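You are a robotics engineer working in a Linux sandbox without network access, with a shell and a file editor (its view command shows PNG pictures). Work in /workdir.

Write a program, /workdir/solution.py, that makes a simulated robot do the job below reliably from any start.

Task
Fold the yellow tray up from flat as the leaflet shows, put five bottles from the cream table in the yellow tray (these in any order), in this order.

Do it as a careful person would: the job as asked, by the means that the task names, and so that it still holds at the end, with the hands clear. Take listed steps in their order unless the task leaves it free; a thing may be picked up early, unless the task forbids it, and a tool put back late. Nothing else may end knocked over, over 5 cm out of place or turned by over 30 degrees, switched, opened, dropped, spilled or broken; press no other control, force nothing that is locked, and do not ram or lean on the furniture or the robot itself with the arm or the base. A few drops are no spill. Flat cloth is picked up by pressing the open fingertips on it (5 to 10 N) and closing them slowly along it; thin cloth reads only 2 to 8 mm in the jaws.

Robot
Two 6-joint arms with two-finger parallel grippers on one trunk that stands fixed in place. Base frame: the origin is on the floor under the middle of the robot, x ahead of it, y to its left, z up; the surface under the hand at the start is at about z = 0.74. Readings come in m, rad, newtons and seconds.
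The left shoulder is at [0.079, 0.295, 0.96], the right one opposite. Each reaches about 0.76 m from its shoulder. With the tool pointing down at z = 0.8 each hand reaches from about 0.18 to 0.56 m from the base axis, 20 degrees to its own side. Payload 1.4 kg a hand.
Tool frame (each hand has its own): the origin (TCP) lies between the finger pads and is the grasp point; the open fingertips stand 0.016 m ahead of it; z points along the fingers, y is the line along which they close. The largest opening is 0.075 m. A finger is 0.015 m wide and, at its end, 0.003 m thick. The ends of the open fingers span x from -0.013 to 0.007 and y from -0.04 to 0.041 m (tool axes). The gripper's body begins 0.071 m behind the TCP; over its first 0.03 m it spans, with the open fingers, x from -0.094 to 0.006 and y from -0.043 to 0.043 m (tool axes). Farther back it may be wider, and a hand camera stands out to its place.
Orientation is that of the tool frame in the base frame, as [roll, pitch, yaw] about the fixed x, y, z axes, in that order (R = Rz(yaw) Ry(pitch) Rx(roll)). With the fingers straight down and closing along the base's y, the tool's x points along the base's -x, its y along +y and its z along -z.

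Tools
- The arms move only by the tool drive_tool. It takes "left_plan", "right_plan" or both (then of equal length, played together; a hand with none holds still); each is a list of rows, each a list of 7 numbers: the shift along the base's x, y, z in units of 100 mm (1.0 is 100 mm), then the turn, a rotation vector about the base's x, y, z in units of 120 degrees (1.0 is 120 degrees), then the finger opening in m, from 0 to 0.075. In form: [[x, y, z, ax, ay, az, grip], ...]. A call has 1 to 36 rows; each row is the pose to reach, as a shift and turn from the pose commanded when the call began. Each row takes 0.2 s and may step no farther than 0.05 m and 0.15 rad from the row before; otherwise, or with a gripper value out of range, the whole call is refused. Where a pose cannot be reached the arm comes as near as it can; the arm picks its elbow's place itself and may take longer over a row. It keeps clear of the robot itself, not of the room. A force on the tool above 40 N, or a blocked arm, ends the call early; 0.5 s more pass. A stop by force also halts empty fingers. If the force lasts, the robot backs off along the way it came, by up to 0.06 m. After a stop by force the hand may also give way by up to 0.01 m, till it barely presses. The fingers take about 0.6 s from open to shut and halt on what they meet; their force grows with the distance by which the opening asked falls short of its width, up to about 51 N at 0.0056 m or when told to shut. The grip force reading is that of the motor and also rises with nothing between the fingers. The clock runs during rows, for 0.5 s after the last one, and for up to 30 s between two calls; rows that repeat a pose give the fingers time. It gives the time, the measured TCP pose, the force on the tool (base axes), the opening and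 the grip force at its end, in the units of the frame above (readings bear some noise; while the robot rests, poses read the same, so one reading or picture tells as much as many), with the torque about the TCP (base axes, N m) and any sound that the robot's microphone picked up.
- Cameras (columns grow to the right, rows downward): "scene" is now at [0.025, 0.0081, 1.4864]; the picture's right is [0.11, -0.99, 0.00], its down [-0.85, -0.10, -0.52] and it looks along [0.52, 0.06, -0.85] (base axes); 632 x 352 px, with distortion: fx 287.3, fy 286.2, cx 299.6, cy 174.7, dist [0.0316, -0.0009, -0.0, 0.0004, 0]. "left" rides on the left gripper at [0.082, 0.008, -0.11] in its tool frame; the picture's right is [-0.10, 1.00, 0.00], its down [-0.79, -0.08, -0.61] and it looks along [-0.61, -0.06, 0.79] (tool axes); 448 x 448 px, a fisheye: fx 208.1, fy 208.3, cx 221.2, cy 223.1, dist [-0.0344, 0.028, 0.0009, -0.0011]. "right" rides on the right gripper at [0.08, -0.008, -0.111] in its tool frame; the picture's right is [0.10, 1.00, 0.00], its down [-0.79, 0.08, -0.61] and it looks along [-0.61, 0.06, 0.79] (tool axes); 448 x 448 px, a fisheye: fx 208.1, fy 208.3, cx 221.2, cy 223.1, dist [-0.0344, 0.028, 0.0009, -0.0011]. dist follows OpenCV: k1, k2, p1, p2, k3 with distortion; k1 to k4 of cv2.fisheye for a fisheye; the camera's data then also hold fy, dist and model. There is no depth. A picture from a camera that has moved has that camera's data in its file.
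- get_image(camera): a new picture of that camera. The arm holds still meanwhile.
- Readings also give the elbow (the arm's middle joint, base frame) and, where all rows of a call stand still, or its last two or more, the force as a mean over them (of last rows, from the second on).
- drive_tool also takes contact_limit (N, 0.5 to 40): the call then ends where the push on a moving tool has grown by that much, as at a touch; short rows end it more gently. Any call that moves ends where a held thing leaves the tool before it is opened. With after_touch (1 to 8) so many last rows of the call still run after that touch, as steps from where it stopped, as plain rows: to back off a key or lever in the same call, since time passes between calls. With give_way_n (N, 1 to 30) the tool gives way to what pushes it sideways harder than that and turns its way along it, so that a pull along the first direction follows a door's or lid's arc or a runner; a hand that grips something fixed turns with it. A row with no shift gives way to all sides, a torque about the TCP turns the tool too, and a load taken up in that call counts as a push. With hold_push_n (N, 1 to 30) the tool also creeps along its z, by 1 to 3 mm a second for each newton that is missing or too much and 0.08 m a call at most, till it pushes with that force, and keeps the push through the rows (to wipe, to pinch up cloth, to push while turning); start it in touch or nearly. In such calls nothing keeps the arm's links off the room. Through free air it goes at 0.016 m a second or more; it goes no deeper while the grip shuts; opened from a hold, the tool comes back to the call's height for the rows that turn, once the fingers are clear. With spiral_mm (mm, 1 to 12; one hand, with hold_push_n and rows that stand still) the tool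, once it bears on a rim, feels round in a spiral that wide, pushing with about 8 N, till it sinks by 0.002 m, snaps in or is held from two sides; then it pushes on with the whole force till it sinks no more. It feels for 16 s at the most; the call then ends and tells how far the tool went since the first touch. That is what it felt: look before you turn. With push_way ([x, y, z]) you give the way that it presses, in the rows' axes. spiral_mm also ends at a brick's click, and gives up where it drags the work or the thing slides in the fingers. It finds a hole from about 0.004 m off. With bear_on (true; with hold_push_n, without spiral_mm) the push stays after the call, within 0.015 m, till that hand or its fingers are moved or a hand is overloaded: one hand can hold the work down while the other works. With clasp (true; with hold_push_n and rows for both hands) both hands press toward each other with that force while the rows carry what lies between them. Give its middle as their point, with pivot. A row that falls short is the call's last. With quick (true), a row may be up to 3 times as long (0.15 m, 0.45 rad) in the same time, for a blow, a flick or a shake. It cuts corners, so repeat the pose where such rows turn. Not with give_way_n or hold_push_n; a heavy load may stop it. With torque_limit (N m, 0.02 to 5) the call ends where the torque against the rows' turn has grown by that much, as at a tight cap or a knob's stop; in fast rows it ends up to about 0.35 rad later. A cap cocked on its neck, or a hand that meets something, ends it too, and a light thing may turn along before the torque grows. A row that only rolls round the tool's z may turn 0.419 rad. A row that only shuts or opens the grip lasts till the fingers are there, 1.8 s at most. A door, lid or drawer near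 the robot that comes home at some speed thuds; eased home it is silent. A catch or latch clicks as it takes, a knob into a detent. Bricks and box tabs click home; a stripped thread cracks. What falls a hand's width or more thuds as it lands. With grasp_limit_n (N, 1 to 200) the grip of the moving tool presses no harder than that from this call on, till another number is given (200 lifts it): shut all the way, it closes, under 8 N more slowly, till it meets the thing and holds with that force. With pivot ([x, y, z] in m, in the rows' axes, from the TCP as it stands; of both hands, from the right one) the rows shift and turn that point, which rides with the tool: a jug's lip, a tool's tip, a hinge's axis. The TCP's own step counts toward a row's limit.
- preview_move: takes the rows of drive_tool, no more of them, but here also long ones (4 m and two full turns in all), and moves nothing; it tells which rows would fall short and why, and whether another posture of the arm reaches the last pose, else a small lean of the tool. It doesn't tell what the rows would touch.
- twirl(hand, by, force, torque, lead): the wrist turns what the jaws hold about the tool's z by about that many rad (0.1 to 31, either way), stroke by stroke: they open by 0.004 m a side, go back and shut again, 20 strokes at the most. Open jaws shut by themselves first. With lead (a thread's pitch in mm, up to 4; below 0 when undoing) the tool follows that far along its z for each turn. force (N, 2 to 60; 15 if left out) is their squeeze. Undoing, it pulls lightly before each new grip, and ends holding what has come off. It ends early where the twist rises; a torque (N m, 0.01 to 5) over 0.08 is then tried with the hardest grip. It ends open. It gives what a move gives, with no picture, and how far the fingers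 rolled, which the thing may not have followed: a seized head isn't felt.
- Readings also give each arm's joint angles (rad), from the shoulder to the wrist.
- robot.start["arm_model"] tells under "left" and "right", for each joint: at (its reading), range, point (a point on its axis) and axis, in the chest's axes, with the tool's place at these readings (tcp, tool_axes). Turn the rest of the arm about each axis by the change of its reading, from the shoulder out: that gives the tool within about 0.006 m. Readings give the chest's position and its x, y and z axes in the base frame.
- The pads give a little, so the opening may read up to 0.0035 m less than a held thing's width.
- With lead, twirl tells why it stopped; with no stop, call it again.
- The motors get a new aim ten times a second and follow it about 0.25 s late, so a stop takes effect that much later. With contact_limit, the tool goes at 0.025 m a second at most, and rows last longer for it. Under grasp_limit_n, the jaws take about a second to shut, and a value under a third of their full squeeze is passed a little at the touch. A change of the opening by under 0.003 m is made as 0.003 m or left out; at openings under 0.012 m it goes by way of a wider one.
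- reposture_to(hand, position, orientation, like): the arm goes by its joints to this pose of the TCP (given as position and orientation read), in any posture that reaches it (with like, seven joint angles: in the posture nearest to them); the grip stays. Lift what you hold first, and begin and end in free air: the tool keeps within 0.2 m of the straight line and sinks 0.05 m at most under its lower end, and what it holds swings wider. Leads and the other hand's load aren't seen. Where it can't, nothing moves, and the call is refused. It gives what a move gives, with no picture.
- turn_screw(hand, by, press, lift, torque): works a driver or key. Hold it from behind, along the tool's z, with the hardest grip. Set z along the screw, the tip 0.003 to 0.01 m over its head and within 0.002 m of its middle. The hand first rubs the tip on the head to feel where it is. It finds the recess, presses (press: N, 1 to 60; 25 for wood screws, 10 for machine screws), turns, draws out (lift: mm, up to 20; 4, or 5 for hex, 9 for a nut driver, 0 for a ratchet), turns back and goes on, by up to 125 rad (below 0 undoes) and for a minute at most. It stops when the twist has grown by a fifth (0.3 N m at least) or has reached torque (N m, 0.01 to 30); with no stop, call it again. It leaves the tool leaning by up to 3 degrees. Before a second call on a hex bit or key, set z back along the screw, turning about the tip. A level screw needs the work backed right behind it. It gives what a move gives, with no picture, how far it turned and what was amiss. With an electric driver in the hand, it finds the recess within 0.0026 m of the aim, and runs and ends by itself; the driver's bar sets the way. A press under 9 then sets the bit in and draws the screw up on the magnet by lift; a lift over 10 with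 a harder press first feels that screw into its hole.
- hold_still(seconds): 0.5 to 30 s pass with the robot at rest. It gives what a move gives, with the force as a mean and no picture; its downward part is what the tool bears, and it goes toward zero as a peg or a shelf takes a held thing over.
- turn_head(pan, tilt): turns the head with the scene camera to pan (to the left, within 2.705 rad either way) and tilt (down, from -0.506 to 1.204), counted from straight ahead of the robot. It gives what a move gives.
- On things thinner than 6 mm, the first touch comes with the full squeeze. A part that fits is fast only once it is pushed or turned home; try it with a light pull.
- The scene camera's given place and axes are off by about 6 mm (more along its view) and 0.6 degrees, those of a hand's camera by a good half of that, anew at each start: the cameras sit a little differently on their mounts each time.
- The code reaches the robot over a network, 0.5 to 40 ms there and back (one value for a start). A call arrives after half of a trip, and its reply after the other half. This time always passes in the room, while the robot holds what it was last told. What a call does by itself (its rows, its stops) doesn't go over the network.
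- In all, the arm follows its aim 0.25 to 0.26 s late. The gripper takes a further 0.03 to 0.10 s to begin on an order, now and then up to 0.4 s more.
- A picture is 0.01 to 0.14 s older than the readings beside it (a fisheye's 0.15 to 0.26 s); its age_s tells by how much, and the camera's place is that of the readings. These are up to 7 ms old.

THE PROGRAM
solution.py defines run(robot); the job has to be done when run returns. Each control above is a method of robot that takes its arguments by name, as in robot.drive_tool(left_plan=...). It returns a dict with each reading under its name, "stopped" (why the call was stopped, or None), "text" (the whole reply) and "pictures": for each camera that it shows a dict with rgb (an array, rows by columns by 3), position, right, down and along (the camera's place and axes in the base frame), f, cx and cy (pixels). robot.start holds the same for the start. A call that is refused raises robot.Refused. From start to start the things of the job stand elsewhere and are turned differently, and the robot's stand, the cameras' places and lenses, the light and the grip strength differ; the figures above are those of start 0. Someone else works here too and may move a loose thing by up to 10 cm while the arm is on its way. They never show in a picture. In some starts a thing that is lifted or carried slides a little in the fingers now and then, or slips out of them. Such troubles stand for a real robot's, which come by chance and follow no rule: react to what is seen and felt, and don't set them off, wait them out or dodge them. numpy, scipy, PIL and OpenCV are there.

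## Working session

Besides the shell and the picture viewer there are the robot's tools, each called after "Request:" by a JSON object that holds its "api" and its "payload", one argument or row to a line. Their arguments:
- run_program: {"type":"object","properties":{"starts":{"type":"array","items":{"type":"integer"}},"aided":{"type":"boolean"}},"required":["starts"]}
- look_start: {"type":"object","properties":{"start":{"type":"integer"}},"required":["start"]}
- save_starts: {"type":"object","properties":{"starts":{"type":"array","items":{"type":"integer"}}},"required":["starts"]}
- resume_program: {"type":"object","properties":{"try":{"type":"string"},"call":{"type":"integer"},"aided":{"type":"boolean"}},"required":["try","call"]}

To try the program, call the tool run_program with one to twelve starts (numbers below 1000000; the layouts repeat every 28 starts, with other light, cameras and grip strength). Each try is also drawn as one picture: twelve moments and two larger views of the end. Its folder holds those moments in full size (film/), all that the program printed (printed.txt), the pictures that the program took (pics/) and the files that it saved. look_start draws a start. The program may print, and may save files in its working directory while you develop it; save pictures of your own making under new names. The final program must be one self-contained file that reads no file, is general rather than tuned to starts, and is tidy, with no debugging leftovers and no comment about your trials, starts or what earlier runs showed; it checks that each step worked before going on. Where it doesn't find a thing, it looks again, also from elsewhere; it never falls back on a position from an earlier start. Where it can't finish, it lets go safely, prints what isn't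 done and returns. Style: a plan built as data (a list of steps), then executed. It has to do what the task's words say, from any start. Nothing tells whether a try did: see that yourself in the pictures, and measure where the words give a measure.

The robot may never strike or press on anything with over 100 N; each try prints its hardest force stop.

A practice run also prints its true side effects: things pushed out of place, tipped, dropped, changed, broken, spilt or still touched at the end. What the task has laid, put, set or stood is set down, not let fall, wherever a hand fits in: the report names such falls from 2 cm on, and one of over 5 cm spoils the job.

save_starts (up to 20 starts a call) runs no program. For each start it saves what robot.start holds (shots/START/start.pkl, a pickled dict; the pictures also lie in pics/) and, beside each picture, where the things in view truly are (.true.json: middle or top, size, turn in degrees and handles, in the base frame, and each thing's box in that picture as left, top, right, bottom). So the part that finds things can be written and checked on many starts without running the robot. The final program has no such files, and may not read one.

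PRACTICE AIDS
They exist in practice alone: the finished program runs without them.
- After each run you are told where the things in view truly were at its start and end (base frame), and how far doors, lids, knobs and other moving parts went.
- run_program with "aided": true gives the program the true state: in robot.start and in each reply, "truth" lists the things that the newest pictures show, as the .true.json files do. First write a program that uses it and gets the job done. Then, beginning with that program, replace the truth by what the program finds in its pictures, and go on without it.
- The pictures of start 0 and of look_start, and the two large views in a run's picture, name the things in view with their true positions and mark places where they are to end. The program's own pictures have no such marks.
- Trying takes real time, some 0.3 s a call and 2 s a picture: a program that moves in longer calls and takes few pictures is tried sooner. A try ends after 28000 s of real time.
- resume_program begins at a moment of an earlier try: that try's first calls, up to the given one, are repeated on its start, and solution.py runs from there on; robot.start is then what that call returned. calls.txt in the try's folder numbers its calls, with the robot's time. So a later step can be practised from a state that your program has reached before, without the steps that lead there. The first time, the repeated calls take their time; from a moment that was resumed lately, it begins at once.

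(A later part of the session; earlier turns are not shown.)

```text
truly, parts that move: yellow tray right back ear turns from 90 (shut) to 0 (open) degrees: 0 at the start, 0 to 130.9 on the way, 89.6 at the end; yellow tray right wall top turns from 90 (shut) to 0 (open) degrees: 0 at the start, 0 to 99.4 on the way, 88.8 at the end; yellow tray right outer wall turns from 90 (shut) to 0 (open) degrees: 0 at the start, 0 to 90.7 on the way, 89.4 at the end; yellow tray right inner wall turns from 90 (shut) to 0 (open) degrees: 0 at the start, 0 to 110 on the way, 90.3 at the end; yellow tray right front ear turns from 90 (shut) to 0 (open) degrees: 0 at the start, -2.3 to 132.6 on the way, 89.6 at the end; yellow tray back wall turns from 90 (shut) to 0 (open) degrees: 0 at the start, 0 to 91.6 on the way, 90.6 at the end; yellow tray left back ear turns from 90 (shut) to 0 (open) degrees: 0 at the start, 0 to 131.9 on the way, 89.6 at the end; yellow tray front wall turns from 90 (shut) to 0 (open) degrees: 0 at the start, 0 to 139.6 on the way, 89.4 at the end

start 244: the program ran to its end; ended at 966 s after 375 calls; force stops 0; side effects: none; picture: runs/105_start244/film.png
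truly, at the start (base frame, m): yellow tray middle [0.517, 0.173, 0.741], turned -84.0 degrees; bottle middle [0.402, -0.033, 0.778], turned -170.0 degrees; yellow tray inside top [0.521, 0.174, 0.743], turned -84.0 degrees; bottle middle [0.425, 0.432, 0.778], turned -124.0 degrees; bottle middle [0.728, 0.407, 0.778], turned 106.0 degrees; bottle middle [0.635, -0.069, 0.778], turned -105.0 degrees; bottle middle [0.489, 0.489, 0.778], turned 1.0 degrees; deer card middle [0.403, -0.302, 0.824], turned -90.0 degrees; fish card middle [0.465, -0.38, 0.824], turned -90.0 degrees; yellow tray left front ear middle [0.412, 0.304, 0.741], turned to 0.0 degrees (shut 90.0, open 0.0); car card middle [0.521, -0.458, 0.824], turned -90.0 degrees; yellow tray left inner wall middle [0.499, 0.364, 0.741], turned to 0.0 degrees (shut 90.0, open 0.0); yellow tray left wall top middle [0.501, 0.337, 0.741], turned to 0.0 degrees (shut 90.0, open 0.0); yellow tray left outer wall middle [0.504, 0.31, 0.741], turned to 0.0 degrees (shut 90.0, open 0.0); yellow tray front wall middle [0.425, 0.164, 0.741], turned to 0.0 degrees (shut 90.0, open 0.0); yellow tray left back ear middle [0.595, 0.322, 0.741], turned to 0.0 degrees (shut 90.0, open 0.0)
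truly, at the end (base frame, m): yellow tray middle [0.446, 0.168, 0.741], turned -93.0 degrees; bottle middle [0.421, 0.231, 0.781], turned -155.0 degrees; yellow tray inside top [0.45, 0.168, 0.743], turned -93.0 degrees; bottle middle [0.473, 0.234, 0.781], turned -148.0 degrees; bottle middle [0.411, 0.106, 0.781], turned -39.0 degrees; bottle middle [0.465, 0.1, 0.781], turned -123.0 degrees; bottle middle [0.446, 0.168, 0.781], turned 110.0 degrees; deer card middle [0.403, -0.302, 0.824], turned -90.0 degrees; yellow tray front wall middle [0.377, 0.171, 0.766], turned to 90.6 degrees (shut 90.0, open 0.0); yellow tray left wall top middle [0.451, 0.278, 0.789], turned to 91.7 degrees (shut 90.0, open 0.0); fish card middle [0.465, -0.38, 0.824], turned -90.0 degrees; yellow tray left inner wall middle [0.451, 0.274, 0.766], turned to 87.4 degrees (shut 90.0, open 0.0); yellow tray left outer wall middle [0.451, 0.282, 0.766], turned to 89.4 degrees (shut 90.0, open 0.0); yellow tray right wall top middle [0.441, 0.058, 0.79], turned to 89.9 degrees (shut 90.0, open 0.0); yellow tray right inner wall middle [0.441, 0.062, 0.766], turned to 89.3 degrees (shut 90.0, open 0.0); car card middle [0.521, -0.458, 0.824], turned -90.0 degrees
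truly, parts that move: yellow tray left front ear turns from 90 (shut) to 0 (open) degrees: 0 at the start, 0 to 137.1 on the way, 89.6 at the end; yellow tray left inner wall turns from 90 (shut) to 0 (open) degrees: 0 at the start, 0 to 109.8 on the way, 87.4 at the end; yellow tray left wall top turns from 90 (shut) to 0 (open) degrees: 0 at the start, 0 to 99.5 on the way, 91.7 at the end; yellow tray left outer wall turns from 90 (shut) to 0 (open) degrees: 0 at the start, -1 to 90.6 on the way, 89.4 at the end; yellow tray front wall turns from 90 (shut) to 0 (open) degrees: 0 at the start, 0 to 92.1 on the way, 90.6 at the end; yellow tray left back ear turns from 90 (shut) to 0 (open) degrees: 0 at the start, -3.1 to 129.7 on the way, 89.6 at the end; yellow tray right front ear turns from 90 (shut) to 0 (open) degrees: 0 at the start, 0 to 131.6 on the way, 89.6 at the end; yellow tray back wall turns from 90 (shut) to 0 (open) degrees: 0 at the start, 0 to 139.3 on the way, 89.4 at the end

start 245: the program ran to its end; ended at 816 s after 336 calls; force stops 0; side effects: none; picture: runs/105_start245/film.png
truly, at the start (base frame, m): yellow tray middle [0.527, 0.033, 0.741], turned -69.0 degrees; bottle middle [0.463, -0.251, 0.778], turned -151.0 degrees; yellow tray inside top [0.53, 0.035, 0.743], turned -69.0 degrees; bottle middle [0.437, 0.305, 0.778], turned -58.0 degrees; bottle middle [0.583, 0.314, 0.778], turned 95.0 degrees; bottle middle [0.562, -0.276, 0.778], turned -101.0 degrees; bottle middle [0.519, 0.314, 0.778], turned -19.0 degrees; yellow tray left front ear middle [0.39, 0.131, 0.741], turned to 0.0 degrees (shut 90.0, open 0.0); yellow tray left inner wall middle [0.457, 0.212, 0.741], turned to 0.0 degrees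 (shut 90.0, open 0.0); yellow tray left wall top middle [0.466, 0.187, 0.741], turned to 0.0 degrees (shut 90.0, open 0.0); yellow tray left outer wall middle [0.476, 0.161, 0.741], turned to 0.0 degrees (shut 90.0, open 0.0); yellow tray front wall middle [0.44, -0.001, 0.741], turned to 0.0 degrees (shut 90.0, open 0.0); yellow tray left back ear middle [0.561, 0.197, 0.741], turned to 0.0 degrees (shut 90.0, open 0.0); yellow tray right front ear middle [0.492, -0.131, 0.741], turned to 0.0 degrees (shut 90.0, open 0.0); yellow tray back wall middle [0.613, 0.067, 0.741], turned to 0.0 degrees (shut 90.0, open 0.0); yellow tray right outer wall middle [0.577, -0.095, 0.741], turned to 0.0 degrees (shut 90.0, open 0.0)
truly, at the end (base frame, m): yellow tray middle [0.439, -0.025, 0.741], turned -106.0 degrees; bottle middle [0.432, 0.04, 0.781], turned -69.0 degrees; yellow tray inside top [0.443, -0.026, 0.743], turned -106.0 degrees; bottle middle [0.394, -0.079, 0.781], turned -154.0 degrees; bottle middle [0.442, -0.022, 0.781], turned -52.0 degrees; bottle middle [0.445, -0.097, 0.781], turned -94.0 degrees; bottle middle [0.483, 0.028, 0.781], turned 62.0 degrees; yellow tray right wall top middle [0.408, -0.131, 0.79], turned to 89.1 degrees (shut 90.0, open 0.0); deer card middle [0.403, -0.452, 0.824], turned -90.0 degrees; yellow tray right outer wall middle [0.407, -0.134, 0.766], turned to 89.4 degrees (shut 90.0, open 0.0); yellow tray right inner wall middle [0.409, -0.127, 0.766], turned to 90.0 degrees (shut 90.0, open 0.0); yellow tray left wall top middle [0.47, 0.081, 0.789], turned to 92.2 degrees (shut 90.0, open 0.0); yellow tray left outer wall middle [0.471, 0.084, 0.766], turned to 89.4 degrees (shut 90.0, open 0.0); yellow tray left inner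 wall middle [0.469, 0.077, 0.766], turned to 86.9 degrees (shut 90.0, open 0.0); yellow tray front wall middle [0.373, -0.006, 0.766], turned to 90.6 degrees (shut 90.0, open 0.0); fish card middle [0.465, -0.53, 0.824], turned -90.0 degrees
truly, parts that move: yellow tray left front ear turns from 90 (shut) to 0 (open) degrees: 0 at the start, 0 to 135 on the way, 89.6 at the end; yellow tray left inner wall turns from 90 (shut) to 0 (open) degrees: 0 at the start, 0 to 108.8 on the way, 86.9 at the end; yellow tray left wall top turns from 90 (shut) to 0 (open) degrees: 0 at the start, 0 to 99.8 on the way, 92.2 at the end; yellow tray left outer wall turns from 90 (shut) to 0 (open) degrees: 0 at the start, 0 to 90.6 on the way, 89.4 at the end; yellow tray front wall turns from 90 (shut) to 0 (open) degrees: 0 at the start, 0 to 91.6 on the way, 90.6 at the end; yellow tray left back ear turns from 90 (shut) to 0 (open) degrees: 0 at the start, -2.2 to 132 on the way, 89.6 at the end; yellow tray right front ear turns from 90 (shut) to 0 (open) degrees: 0 at the start, 0 to 128.9 on the way, 89.6 at the end; yellow tray back wall turns from 90 (shut) to 0 (open) degrees: 0 at the start, -0.1 to 139.3 on the way, 89.4 at the end

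start 246: the program ran to its end; ended at 843 s after 345 calls; force stops 0; side effects: none; picture: runs/105_start246/film.png
truly, at the start (base frame, m): yellow tray middle [0.509, 0.078, 0.741], turned -82.0 degrees; bottle middle [0.464, 0.362, 0.778], turned 93.0 degrees; yellow tray inside top [0.513, 0.078, 0.743], turned -82.0 degrees; bottle middle [0.58, -0.164, 0.778], turned -50.0 degrees; bottle middle [0.397, 0.402, 0.778], turned -74.0 degrees; bottle middle [0.449, -0.181, 0.778], turned -163.0 degrees; bottle middle [0.565, 0.295, 0.778], turned -25.0 degrees; yellow tray left front ear middle [0.398, 0.204, 0.741], turned to 0.0 degrees (shut 90.0, open 0.0); yellow tray right front ear middle [0.437, -0.074, 0.741], turned to 0.0 degrees (shut 90.0, open 0.0); yellow tray left inner wall middle [0.482, 0.268, 0.741], turned to 0.0 degrees (shut 90.0, open 0.0); yellow tray left wall top middle [0.486, 0.241, 0.741], turned to 0.0 degrees (shut 90.0, open 0.0); yellow tray left outer wall middle [0.49, 0.214, 0.741], turned to 0.0 degrees (shut 90.0, open 0.0); yellow tray front wall middle [0.416, 0.065, 0.741], turned to 0.0 degrees (shut 90.0, open 0.0); yellow tray right outer wall middle [0.528, -0.059, 0.741], turned to 0.0 degrees (shut 90.0, open 0.0); yellow tray right wall top middle [0.532, -0.086, 0.741], turned to 0.0 degrees (shut 90.0, open 0.0); yellow tray right inner wall middle [0.535, -0.112, 0.741], turned to 0.0 degrees (shut 90.0, open 0.0)
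truly, at the end (base frame, m): yellow tray middle [0.389, 0.066, 0.741], turned -80.0 degrees; bottle middle [0.403, 0.134, 0.781], turned -69.0 degrees; yellow tray inside top [0.393, 0.067, 0.743], turned -80.0 degrees; bottle middle [0.391, 0.067, 0.781], turned 177.0 degrees; bottle middle [0.426, 0.009, 0.781], turned -72.0 degrees; bottle middle [0.351, 0.124, 0.781], turned -66.0 degrees; bottle middle [0.373, -0.006, 0.781], turned 98.0 degrees; deer card middle [0.353, -0.402, 0.824], turned -90.0 degrees; yellow tray left wall top middle [0.371, 0.175, 0.79], turned to 89.0 degrees (shut 90.0, open 0.0); yellow tray left outer wall middle [0.371, 0.178, 0.766], turned to 89.4 degrees (shut 90.0, open 0.0); yellow tray left inner wall middle [0.372, 0.171, 0.766], turned to 90.1 degrees (shut 90.0, open 0.0); fish card middle [0.415, -0.48, 0.824], turned -90.0 degrees; yellow tray right wall top middle [0.408, -0.043, 0.789], turned to 91.3 degrees (shut 90.0, open 0.0); yellow tray front wall middle [0.322, 0.055, 0.766], turned to 90.6 degrees (shut 90.0, open 0.0); yellow tray right outer wall middle [0.408, -0.046, 0.766], turned to 89.4 degrees (shut 90.0, open 0.0); yellow tray right inner wall middle [0.407, -0.039, 0.766], turned to 87.9 degrees (shut 90.0, open 0.0)
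truly, parts that move: yellow tray left front ear turns from 90 (shut) to 0 (open) degrees: 0 at the start, 0 to 136 on the way, 89.6 at the end; yellow tray right front ear turns from 90 (shut) to 0 (open) degrees: 0 at the start, 0 to 135.1 on the way, 89.6 at the end; yellow tray left inner wall turns from 90 (shut) to 0 (open) degrees: 0 at the start, 0 to 108.2 on the way, 90.1 at the end; yellow tray left wall top turns from 90 (shut) to 0 (open) degrees: 0 at the start, 0 to 99.4 on the way, 89 at the end; yellow tray left outer wall turns from 90 (shut) to 0 (open) degrees: 0 at the start, 0 to 90.6 on the way, 89.4 at the end; yellow tray front wall turns from 90 (shut) to 0 (open) degrees: 0 at the start, 0 to 92.1 on the way, 90.6 at the end; yellow tray right outer wall turns from 90 (shut) to 0 (open) degrees: 0 at the start, 0 to 90.6 on the way, 89.4 at the end; yellow tray right wall top turns from 90 (shut) to 0 (open) degrees: 0 at the start, 0 to 99.9 on the way, 91.3 at the end

start 247: the program ran to its end; ended at 1190 s after 436 calls; force stops 0; side effects: none; picture: runs/105_start247/film.png
truly, at the start (base frame, m): yellow tray middle [0.553, 0.248, 0.741], turned 63.0 degrees; bottle middle [0.458, 0.464, 0.778], turned -107.0 degrees; yellow tray inside top [0.549, 0.25, 0.743], turned 63.0 degrees; bottle middle [0.639, 0.47, 0.778], turned 113.0 degrees; bottle middle [0.531, 0.491, 0.778], turned 14.0 degrees; bottle middle [0.485, -0.09, 0.778], turned -147.0 degrees; bottle middle [0.682, 0.025, 0.778], turned -123.0 degrees; deer card middle [0.403, -0.302, 0.824], turned -90.0 degrees; fish card middle [0.465, -0.38, 0.824], turned -90.0 degrees; car card middle [0.521, -0.458, 0.824], turned -90.0 degrees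; yellow tray back wall middle [0.469, 0.29, 0.741], turned to 0.0 degrees (shut 90.0, open 0.0); yellow tray left back ear middle [0.407, 0.164, 0.741], turned to 0.0 degrees (shut 90.0, open 0.0); yellow tray right back ear middle [0.534, 0.415, 0.741], turned to 0.0 degrees (shut 90.0, open 0.0); yellow tray left outer wall middle [0.491, 0.125, 0.741], turned to 0.0 degrees (shut 90.0, open 0.0); yellow tray right outer wall middle [0.614, 0.371, 0.741], turned to 0.0 degrees (shut 90.0, open 0.0); yellow tray left wall top middle [0.478, 0.101, 0.741], turned to 0.0 degrees (shut 90.0, open 0.0)
truly, at the end (base frame, m): yellow tray middle [0.446, 0.097, 0.741], turned 73.0 degrees; bottle middle [0.435, 0.167, 0.781], turned 146.0 degrees; yellow tray inside top [0.442, 0.098, 0.743], turned 73.0 degrees; bottle middle [0.394, 0.044, 0.781], turned -16.0 degrees; bottle middle [0.482, 0.155, 0.781], turned 112.0 degrees; bottle middle [0.453, 0.025, 0.781], turned 146.0 degrees; bottle middle [0.442, 0.102, 0.781], turned -30.0 degrees; deer card middle [0.403, -0.302, 0.824], turned -90.0 degrees; fish card middle [0.465, -0.38, 0.824], turned -90.0 degrees; yellow tray back wall middle [0.38, 0.117, 0.766], turned to 90.6 degrees (shut 90.0, open 0.0); yellow tray right wall top middle [0.479, 0.202, 0.789], turned to 92.2 degrees (shut 90.0, open 0.0); yellow tray right inner wall middle [0.478, 0.198, 0.766], turned to 86.9 degrees (shut 90.0, open 0.0); yellow tray left wall top middle [0.413, -0.009, 0.789], turned to 94.0 degrees (shut 90.0, open 0.0); car card middle [0.521, -0.458, 0.824], turned -90.0 degrees; yellow tray left outer wall middle [0.412, -0.012, 0.766], turned to 89.4 degrees (shut 90.0, open 0.0); yellow tray left inner wall middle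 [0.414, -0.005, 0.765], turned to 85.1 degrees (shut 90.0, open 0.0)
truly, parts that move: yellow tray back wall turns from 90 (shut) to 0 (open) degrees: 0 at the start, 0 to 91.6 on the way, 90.6 at the end; yellow tray left back ear turns from 90 (shut) to 0 (open) degrees: 0 at the start, 0 to 132.9 on the way, 89.6 at the end; yellow tray right back ear turns from 90 (shut) to 0 (open) degrees: 0 at the start, 0 to 133.1 on the way, 89.6 at the end; yellow tray left outer wall turns from 90 (shut) to 0 (open) degrees: 0 at the start, -0.1 to 90.6 on the way, 89.4 at the end; yellow tray right outer wall turns from 90 (shut) to 0 (open) degrees: 0 at the start, 0 to 90.8 on the way, 89.4 at the end; yellow tray left wall top turns from 90 (shut) to 0 (open) degrees: 0 at the start, 0 to 99.9 on the way, 94 at the end; yellow tray left inner wall turns from 90 (shut) to 0 (open) degrees: 0 at the start, 0 to 109.5 on the way, 85.1 at the end; yellow tray right wall top turns from 90 (shut) to 0 (open) degrees: 0 at the start, 0 to 99.4 on the way, 92.2 at the end
crease the near wall: the left arm was stopped: stopped in row 6 (left hand): the held thing left the tool; the commanded pose is now the measured one
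crease the near wall: the right arm was stopped: stopped in row 11 (right hand): the arm was blocked (hand on something outside); the commanded pose is now the measured one
crease the far wall: the left arm was stopped: stopped in row 13 (left hand): the held thing left the tool; the commanded pose is now the measured one

start 248: the program ran to its end; ended at 893 s after 360 calls; force stops 1, the hardest at 40 N; side effects: none; picture: runs/105_start248/film.png
truly, at the start (base frame, m): yellow tray middle [0.45, 0.137, 0.741], turned -101.0 degrees; bottle middle [0.513, 0.458, 0.778], turned -32.0 degrees; yellow tray inside top [0.454, 0.136, 0.743], turned -101.0 degrees; bottle middle [0.385, 0.405, 0.778], turned -107.0 degrees; bottle middle [0.415, -0.172, 0.778], turned -176.0 degrees; bottle middle [0.666, 0.359, 0.778], turned 114.0 degrees; bottle middle [0.537, -0.192, 0.778], turned -89.0 degrees; yellow tray left front ear middle [0.387, 0.293, 0.741], turned to 0.0 degrees (shut 90.0, open 0.0); yellow tray right front ear middle [0.333, 0.017, 0.741], turned to 0.0 degrees (shut 90.0, open 0.0); yellow tray right inner wall middle [0.413, -0.051, 0.741], turned to 0.0 degrees (shut 90.0, open 0.0); yellow tray right wall top middle [0.418, -0.024, 0.741], turned to 0.0 degrees (shut 90.0, open 0.0); yellow tray front wall middle [0.359, 0.155, 0.741], turned to 0.0 degrees (shut 90.0, open 0.0); yellow tray left outer wall middle [0.477, 0.272, 0.741], turned to 0.0 degrees (shut 90.0, open 0.0); yellow tray left wall top middle [0.482, 0.299, 0.741], turned to 0.0 degrees (shut 90.0, open 0.0); yellow tray right outer wall middle [0.424, 0.002, 0.741], turned to 0.0 degrees (shut 90.0, open 0.0); yellow tray left inner wall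 middle [0.487, 0.325, 0.741], turned to 0.0 degrees (shut 90.0, open 0.0)
truly, at the end (base frame, m): yellow tray middle [0.434, 0.11, 0.741], turned -104.0 degrees; bottle middle [0.422, 0.174, 0.781], turned -134.0 degrees; yellow tray inside top [0.438, 0.109, 0.743], turned -104.0 degrees; bottle middle [0.394, 0.053, 0.781], turned 156.0 degrees; bottle middle [0.431, 0.107, 0.781], turned -27.0 degrees; bottle middle [0.448, 0.039, 0.781], turned -130.0 degrees; bottle middle [0.479, 0.162, 0.781], turned 84.0 degrees; deer card middle [0.403, -0.352, 0.824], turned -90.0 degrees; yellow tray left wall top middle [0.461, 0.217, 0.789], turned to 91.7 degrees (shut 90.0, open 0.0); yellow tray front wall middle [0.368, 0.127, 0.766], turned to 90.6 degrees (shut 90.0, open 0.0); fish card middle [0.465, -0.43, 0.824], turned -90.0 degrees; yellow tray left outer wall middle [0.462, 0.22, 0.766], turned to 89.4 degrees (shut 90.0, open 0.0); yellow tray left inner wall middle [0.46, 0.213, 0.766], turned to 87.4 degrees (shut 90.0, open 0.0); yellow tray right wall top middle [0.407, 0.003, 0.789], turned to 91.0 degrees (shut 90.0, open 0.0); yellow tray right outer wall middle [0.407, 0.0, 0.766], turned to 89.4 degrees (shut 90.0, open 0.0); yellow tray right inner wall middle [0.408, 0.007, 0.766], turned to 88.1 degrees (shut 90.0, open 0.0)
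truly, parts that move: yellow tray left front ear turns from 90 (shut) to 0 (open) degrees: 0 at the start, 0 to 133.6 on the way, 89.6 at the end; yellow tray right front ear turns from 90 (shut) to 0 (open) degrees: 0 at the start, 0 to 130.9 on the way, 89.6 at the end; yellow tray right inner wall turns from 90 (shut) to 0 (open) degrees: 0 at the start, 0 to 109.7 on the way, 88.1 at the end; yellow tray right wall top turns from 90 (shut) to 0 (open) degrees: 0 at the start, 0 to 100 on the way, 91 at the end; yellow tray front wall turns from 90 (shut) to 0 (open) degrees: 0 at the start, 0 to 92.1 on the way, 90.6 at the end; yellow tray left outer wall turns from 90 (shut) to 0 (open) degrees: 0 at the start, -0.5 to 90.7 on the way, 89.4 at the end; yellow tray left wall top turns from 90 (shut) to 0 (open) degrees: 0 at the start, 0 to 99.3 on the way, 91.7 at the end; yellow tray right outer wall turns from 90 (shut) to 0 (open) degrees: 0 at the start, 0 to 90.6 on the way, 89.4 at the end

start 249: the program ran to its end; ended at 1034 s after 399 calls; force stops 1, the hardest at 40 N; side effects: none; picture: runs/105_start249/film.png
truly, at the start (base frame, m): yellow tray middle [0.544, 0.22, 0.741], turned 113.0 degrees; bottle middle [0.679, 0.47, 0.778], turned 65.0 degrees; yellow tray inside top [0.54, 0.218, 0.743], turned 113.0 degrees; bottle middle [0.489, -0.06, 0.778], turned -156.0 degrees; bottle middle [0.669, 0.395, 0.778], turned -13.0 degrees; bottle middle [0.611, -0.093, 0.778], turned -96.0 degrees; bottle middle [0.515, 0.504, 0.778], turned -96.0 degrees; yellow tray right back ear middle [0.405, 0.313, 0.741], turned to 0.0 degrees (shut 90.0, open 0.0); yellow tray back wall middle [0.458, 0.183, 0.741], turned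 to 0.0 degrees (shut 90.0, open 0.0); yellow tray right outer wall middle [0.49, 0.346, 0.741], turned to 0.0 degrees (shut 90.0, open 0.0); yellow tray right wall top middle [0.48, 0.372, 0.741], turned to 0.0 degrees (shut 90.0, open 0.0); yellow tray right inner wall middle [0.469, 0.396, 0.741], turned to 0.0 degrees (shut 90.0, open 0.0); yellow tray left back ear middle [0.514, 0.055, 0.741], turned to 0.0 degrees (shut 90.0, open 0.0); deer card middle [0.453, -0.302, 0.824], turned -90.0 degrees; yellow tray right front ear middle [0.574, 0.385, 0.741], turned to 0.0 degrees (shut 90.0, open 0.0); yellow tray front wall middle [0.63, 0.256, 0.741], turned to 0.0 degrees (shut 90.0, open 0.0)
truly, at the end (base frame, m): yellow tray middle [0.495, 0.098, 0.741], turned 82.0 degrees; bottle middle [0.493, 0.099, 0.781], turned -86.0 degrees; yellow tray inside top [0.491, 0.098, 0.743], turned 82.0 degrees; bottle middle [0.456, 0.036, 0.781], turned -29.0 degrees; bottle middle [0.477, 0.163, 0.781], turned -111.0 degrees; bottle middle [0.526, 0.16, 0.781], turned -24.0 degrees; bottle middle [0.504, 0.028, 0.781], turned 48.0 degrees; deer card middle [0.453, -0.302, 0.824], turned -90.0 degrees; yellow tray right wall top middle [0.512, 0.207, 0.789], turned to 92.0 degrees (shut 90.0, open 0.0); yellow tray back wall middle [0.427, 0.108, 0.766], turned to 89.5 degrees (shut 90.0, open 0.0); fish card middle [0.515, -0.38, 0.824], turned -90.0 degrees; yellow tray right inner wall middle [0.511, 0.203, 0.766], turned to 87.2 degrees (shut 90.0, open 0.0); yellow tray left wall top middle [0.479, -0.012, 0.79], turned to 89.9 degrees (shut 90.0, open 0.0); car card middle [0.571, -0.458, 0.824], turned -90.0 degrees; yellow tray left outer wall middle [0.479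, -0.015, 0.766], turned to 89.4 degrees (shut 90.0, open 0.0); yellow tray front wall middle [0.564, 0.087, 0.766], turned to 89.4 degrees (shut 90.0, open 0.0)
truly, parts that move: yellow tray right back ear turns from 90 (shut) to 0 (open) degrees: 0 at the start, 0 to 135.7 on the way, 89.6 at the end; yellow tray back wall turns from 90 (shut) to 0 (open) degrees: 0 at the start, 0 to 91.6 on the way, 89.5 at the end; yellow tray right outer wall turns from 90 (shut) to 0 (open) degrees: 0 at the start, -0.2 to 90.6 on the way, 89.4 at the end; yellow tray right wall top turns from 90 (shut) to 0 (open) degrees: 0 at the start, 0 to 99.7 on the way, 92 at the end; yellow tray right inner wall turns from 90 (shut) to 0 (open) degrees: 0 at the start, 0 to 110.1 on the way, 87.2 at the end; yellow tray left back ear turns from 90 (shut) to 0 (open) degrees: 0 at the start, 0 to 127.3 on the way, 89.6 at the end; yellow tray right front ear turns from 90 (shut) to 0 (open) degrees: 0 at the start, -2 to 137.6 on the way, 89.6 at the end; yellow tray front wall turns from 90 (shut) to 0 (open) degrees: 0 at the start, 0 to 139.3 on the way, 89.4 at the end
turn in the near right ear: the right hand had no room to fold ear
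turn in the near right ear: the right hand had no room to fold ear
```

```bash
cd /workdir; ls runs/105_start241 | head; ls runs/105_start241/pics | wc -l; wc -l runs/105_start241/calls.txt; grep -n -i -E "left the tool|click|stopped" runs/105_start241/calls.txt | cut -c1-200 | head -40; sed -n 1,5p runs/105_start241/calls.txt | cut -c1-300
```

```text
calls.txt
film
film.png
pics
printed.txt
solution.py
338
804 runs/105_start241/calls.txt
1 0.0 s get_image
2 2.7 s drive_tool
3 7.0 s drive_tool
4 7.0 s get_image
5 7.3 s get_image
```

View /workdir/runs/105_start241/film.png

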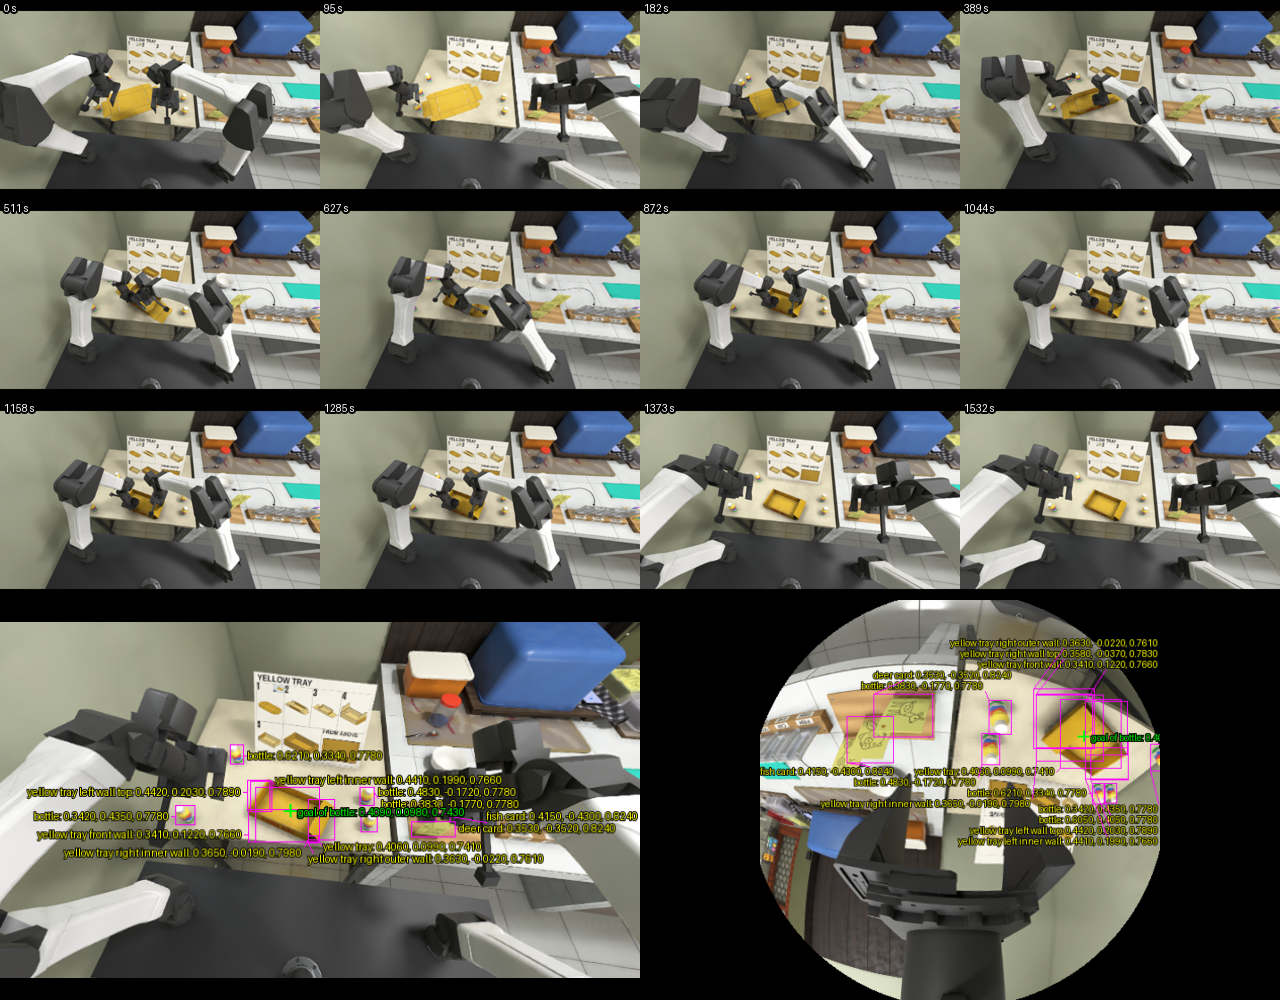

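```bash
cd /workdir; sed -n 255,420p runs/105_start241/calls.txt | awk '{printf "%s:%s:%s  ", $1,$2,substr($4,1,5)} END{print ""}'; ls runs/105_start241/pics | grep png | sed -n 1,200p | tr '\n' ' '; cat runs/105_start241/pics/$(ls runs/105_start241/pics | grep json | sed -n 60p) | head -c 600; cat dev/u.py
```

```text
255:641.2:get_i  256:641.3:get_i  257:654.0:drive  258:654.0:get_i  259:655.9:drive  260:659.3:drive  261:660.6:drive  262:665.2:drive  263:670.6:drive  264:670.6:get_i  265:673.7:drive  266:677.6:drive  267:678.6:drive  268:682.8:drive  269:682.9:get_i  270:684.5:drive  271:685.4:drive  272:686.5:drive  273:687.6:drive  274:688.7:drive  275:689.9:drive  276:691.2:drive  277:692.6:drive  278:694.0:drive  279:695.0:drive  280:696.4:drive  281:697.8:drive  282:699.2:drive  283:700.1:drive  284:701.6:drive  285:702.5:drive  286:703.4:drive  287:704.8:drive  288:705.8:drive  289:707.4:drive  290:708.1:repos  291:709.2:drive  292:710.0:repos  293:711.6:drive  294:712.3:repos  295:713.4:drive  296:714.1:repos  297:715.5:drive  298:716.2:repos  299:717.4:drive  300:718.1:repos  301:719.5:drive  302:720.2:repos  303:723.1:drive  304:728.1:drive  305:728.8:repos  306:731.5:drive  307:736.9:drive  308:736.9:get_i  309:737.0:get_i  310:737.1:get_i  311:750.2:drive  312:750.2:get_i  313:753.3:drive  314:757.2:drive  315:758.1:drive  316:762.1:drive  317:762.1:get_i  318:764.1:drive  319:765.1:drive  320:766.0:drive  321:766.9:drive  322:767.8:drive  323:768.8:drive  324:769.7:drive  325:771.3:drive  326:772.2:drive  327:773.2:drive  328:774.1:drive  329:775.0:drive  330:775.9:drive  331:776.8:drive  332:777.8:drive  333:778.7:drive  334:780.8:drive  335:781.5:repos  336:782.6:drive  337:783.3:repos  338:784.0:drive  339:785.8:drive  340:788.5:drive  341:790.4:drive  342:793.0:drive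  343:795.8:drive  344:795.8:get_i  345:795.9:get_i  346:799.9:drive  347:799.9:get_i  348:802.0:drive  349:802.9:drive  350:803.8:drive  351:804.7:drive  352:805.7:drive  353:806.6:drive  354:807.5:drive  355:808.8:drive  356:810.2:drive  357:811.2:drive  358:812.6:drive  359:813.5:drive  360:815.0:drive  361:815.9:drive  362:816.9:drive  363:818.3:drive  364:819.6:drive  365:821.4:drive  366:824.1:drive  367:826.0:drive  368:828.8:drive  369:831.3:drive  370:831.3:get_i  371:831.4:get_i  372:835.5:drive  373:835.6:get_i  374:837.7:drive  375:838.6:drive  376:839.5:drive  377:840.5:drive  378:841.4:drive  379:842.3:drive  380:843.2:drive  381:844.5:drive  382:845.5:drive  383:846.4:drive  384:847.3:drive  385:848.2:drive  386:849.9:drive  387:851.5:drive  388:852.6:drive  389:853.8:drive  390:854.5:repos  391:855.6:drive  392:856.4:repos  393:857.4:drive  394:859.5:drive  395:861.2:drive  396:864.4:drive  397:866.5:drive  398:869.6:drive  399:872.3:drive  400:872.3:get_i  401:872.4:get_i  402:878.0:drive  403:880.9:drive  404:886.3:drive  405:886.3:get_i  406:886.4:get_i  407:886.4:get_i  408:902.6:drive  409:902.7:get_i  410:905.7:drive  411:909.7:drive  412:910.6:drive  413:914.8:drive  414:914.8:get_i  415:916.9:drive  416:917.8:drive  417:918.8:drive  418:919.7:drive  419:920.6:drive  420:921.5:drive  
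000_left.png 000_right.png 000_scene.png 001_scene.png 005_scene.png 006_left.png 009_left.png 012_left.png 014_left.png 017_left.png 019_left.png 022_left.png 025_right.png 028_right.png 030_right.png 033_right.png 036_right.png 038_right.png 041_right.png 044_scene.png 045_scene.png 046_left.png 047_right.png 050_left.png 059_left.png 070_right.png 074_left.png 076_left.png 078_left.png 080_left.png 083_left.png 084_scene.png 086_left.png 093_left.png 094_scene.png 096_left.png 103_left.png 104_scene.png 106_left.png 112_left.png 113_scene.png 118_scene.png 119_left.png 120_right.png 122_left.png 132_right.png 138_left.png 140_left.png 142_left.png 144_left.png 146_left.png 147_scene.png 149_left.png 155_left.png 156_scene.png 158_left.png 164_left.png 165_scene.png 167_left.png 174_left.png 175_scene.png 178_scene.png 179_left.png 181_scene.png 182_left.png 184_left.png 187_left.png 188_scene.png 190_left.png 193_left.png 194_scene.png 198_scene.png 199_left.png 200_right.png 202_left.png 208_scene.png 209_right.png 211_scene.png 212_right.png 214_right.png 217_right.png 218_scene.png 220_right.png 223_right.png 224_scene.png 226_right.png 232_right.png 233_scene.png 237_scene.png 238_left.png 239_right.png 241_right.png 247_scene.png 248_left.png 250_left.png 256_left.png 257_scene.png 259_left.png 288_scene.png 289_left.png 290_right.png 292_left.png 298_left.png 304_right.png 344_scene.png 345_left.png 346_right.png 348_left.png 353_right.png 381_right.png 382_scene.png 384_right.png 407_right.png 408_scene.png 410_right.png 437_right.png 438_scene.png 442_scene.png 443_left.png 444_right.png 446_left.png 451_right.png 483_right.png 484_scene.png 486_right.png 513_right.png 514_scene.png 516_right.png 547_right.png 548_scene.png 552_scene.png 553_left.png 554_right.png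 556_left.png 561_right.png 585_right.png 586_scene.png 588_right.png 611_right.png 612_scene.png 614_right.png 641_right.png 642_scene.png 646_scene.png 647_left.png 648_right.png 650_left.png 655_right.png 687_right.png 688_scene.png 690_right.png 713_right.png 714_scene.png 716_right.png 739_right.png 740_scene.png 744_scene.png 745_left.png 746_right.png 748_left.png 753_right.png 784_right.png 785_scene.png 787_right.png 810_right.png 811_scene.png 813_right.png 840_right.png 841_scene.png {"position": [0.4808, 0.2925, 0.9529], "right": [-0.8985, -0.4324, 0.0753], "down": [-0.3635, 0.8294, 0.4242], "along": [-0.2458, 0.3538, -0.9024], "f": 208.1, "cx": 221.2, "cy": 223.1, "fy": 208.3, "dist": [-0.0344, 0.028, 0.0009, -0.0011], "model": "fisheye", "age_s": 0.181}import sys,pickle,json,glob,os
exec(open('/workdir/tmp/L.py').read())
def lay(n):
    st=pickle.load(open(f'/workdir/shots/{n}/start.pkl','rb')); th={}
    for f in glob.glob(f'/workdir/shots/{n}/pics/*.true.json'):
        d=json.load(open(f)); d=d if isinstance(d,list) else d['things']
        for t in d: th[(t['name'],tuple(np.round(t['centre'],2)) if t['name']=='bottle' else 0)]=t
    t=th['yellow tray',0]; tray=Tray([*t['centre'][:2],.74],t['yaw']%180-90)
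    return st,tray,A([t['centre'] for k,t in th.items() if k[0]=='bottle']),th
def tile(ims,cols,sc=1):
    while len(ims)%cols: ims.append(ims[0]*0)
    im=np.vstack([np.hstack(ims[i:i+cols]) for i in range(0,len(ims),cols)]); cv2.imwrite('/workdir/tmp/m.png',cv2.resize(im,None,fx=sc,fy=sc,interpolation=cv2.INTER_AREA))
def topview(cam,room,tray,b=()):
    m=Map([.15,tray.centre[1]-.47],[.9,tray.centre[1]+.47],.74,.003); px=cam.project(m.points).astype(np.float32)
    im=cv2.remap(cam.rgb,px[...,0],px[...,1],cv2.INTER_LINEAR)[:,:,::-1].copy(); f=lambda p:tuple(int(v) for v in ((A(p[:2])-m.low)/m.cell)[::-1])
    cv2.rectangle(im,f([room.near,room.right]),f([1,room.left]),(255,0,0),1)
    R,lo,hi=room.leaflet; cv2.polylines(im,[A([f(R@A(p)) for p in((lo[0],lo[1]),(lo[0],hi[1]),(hi[0],hi[1]),(hi[0],lo[1]))])],True,(0,0,255),1)
    for p in b: cv2.circle(im,f(p),2,(255,0,255),-1)
    for o in room.bottles: cv2.circle(im,f(o.middle),7,(0,255,0) if o.standing else (0,0,255),1)
    return im[::-1,::-1].copy()
def get(f):
    d=loadobj(f); d['cams']=[fat(c) for c in d['cams']]; return d
def overlay(cam,tray,r=3,dots=True):
    im=cam.rgb[:,:,::-1].copy(); k=1; o=0
    if not cam.fisheye:
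        x0,y0=np.clip(cam.project(tray.centre).astype(int)-100,0,[432,152]); im=cv2.resize(im[y0:y0+200,x0:x0+200],(448,448),interpolation=cv2.INTER_CUBIC); k=448/200; o=A([x0,y0])-.5+.5/k
    e=Edges(cam,tray.frames(),r)
    if dots:
        for p,f,off in zip(cam.project(e.points),e.found,e.off): cv2.circle(im,tuple(((p-o)*k*16).astype(int).tolist()),16,(255,0,0) if f and abs(off)<1.5 else (0,0,255),-1,shift=4)
    return im
class Fake:
    def __init__(s,st): s.start=st
def runs(pat='*'): return sorted(glob.glob(f'/workdir/runs/{pat}'),key=lambda s:(int(os.path.basename(s).split('_')[0]),s))
```

```bash
cd /workdir; python3 - <<'E'
import cv2,numpy as np
ims=[]
for n in '304_right 345_left 346_right 353_right 381_right 384_right 407_right 410_right 437_right 451_right 483_right 486_right'.split():
    im=cv2.imread(f'runs/105_start241/pics/{n}.png'); cv2.putText(im,n,(5,20),0,.6,(255,255,255),2); ims.append(im)
cv2.imwrite('tmp/m.png',np.vstack([np.hstack(ims[i:i+4]) for i in range(0,12,4)]))
E
```

```text
(no output)
```

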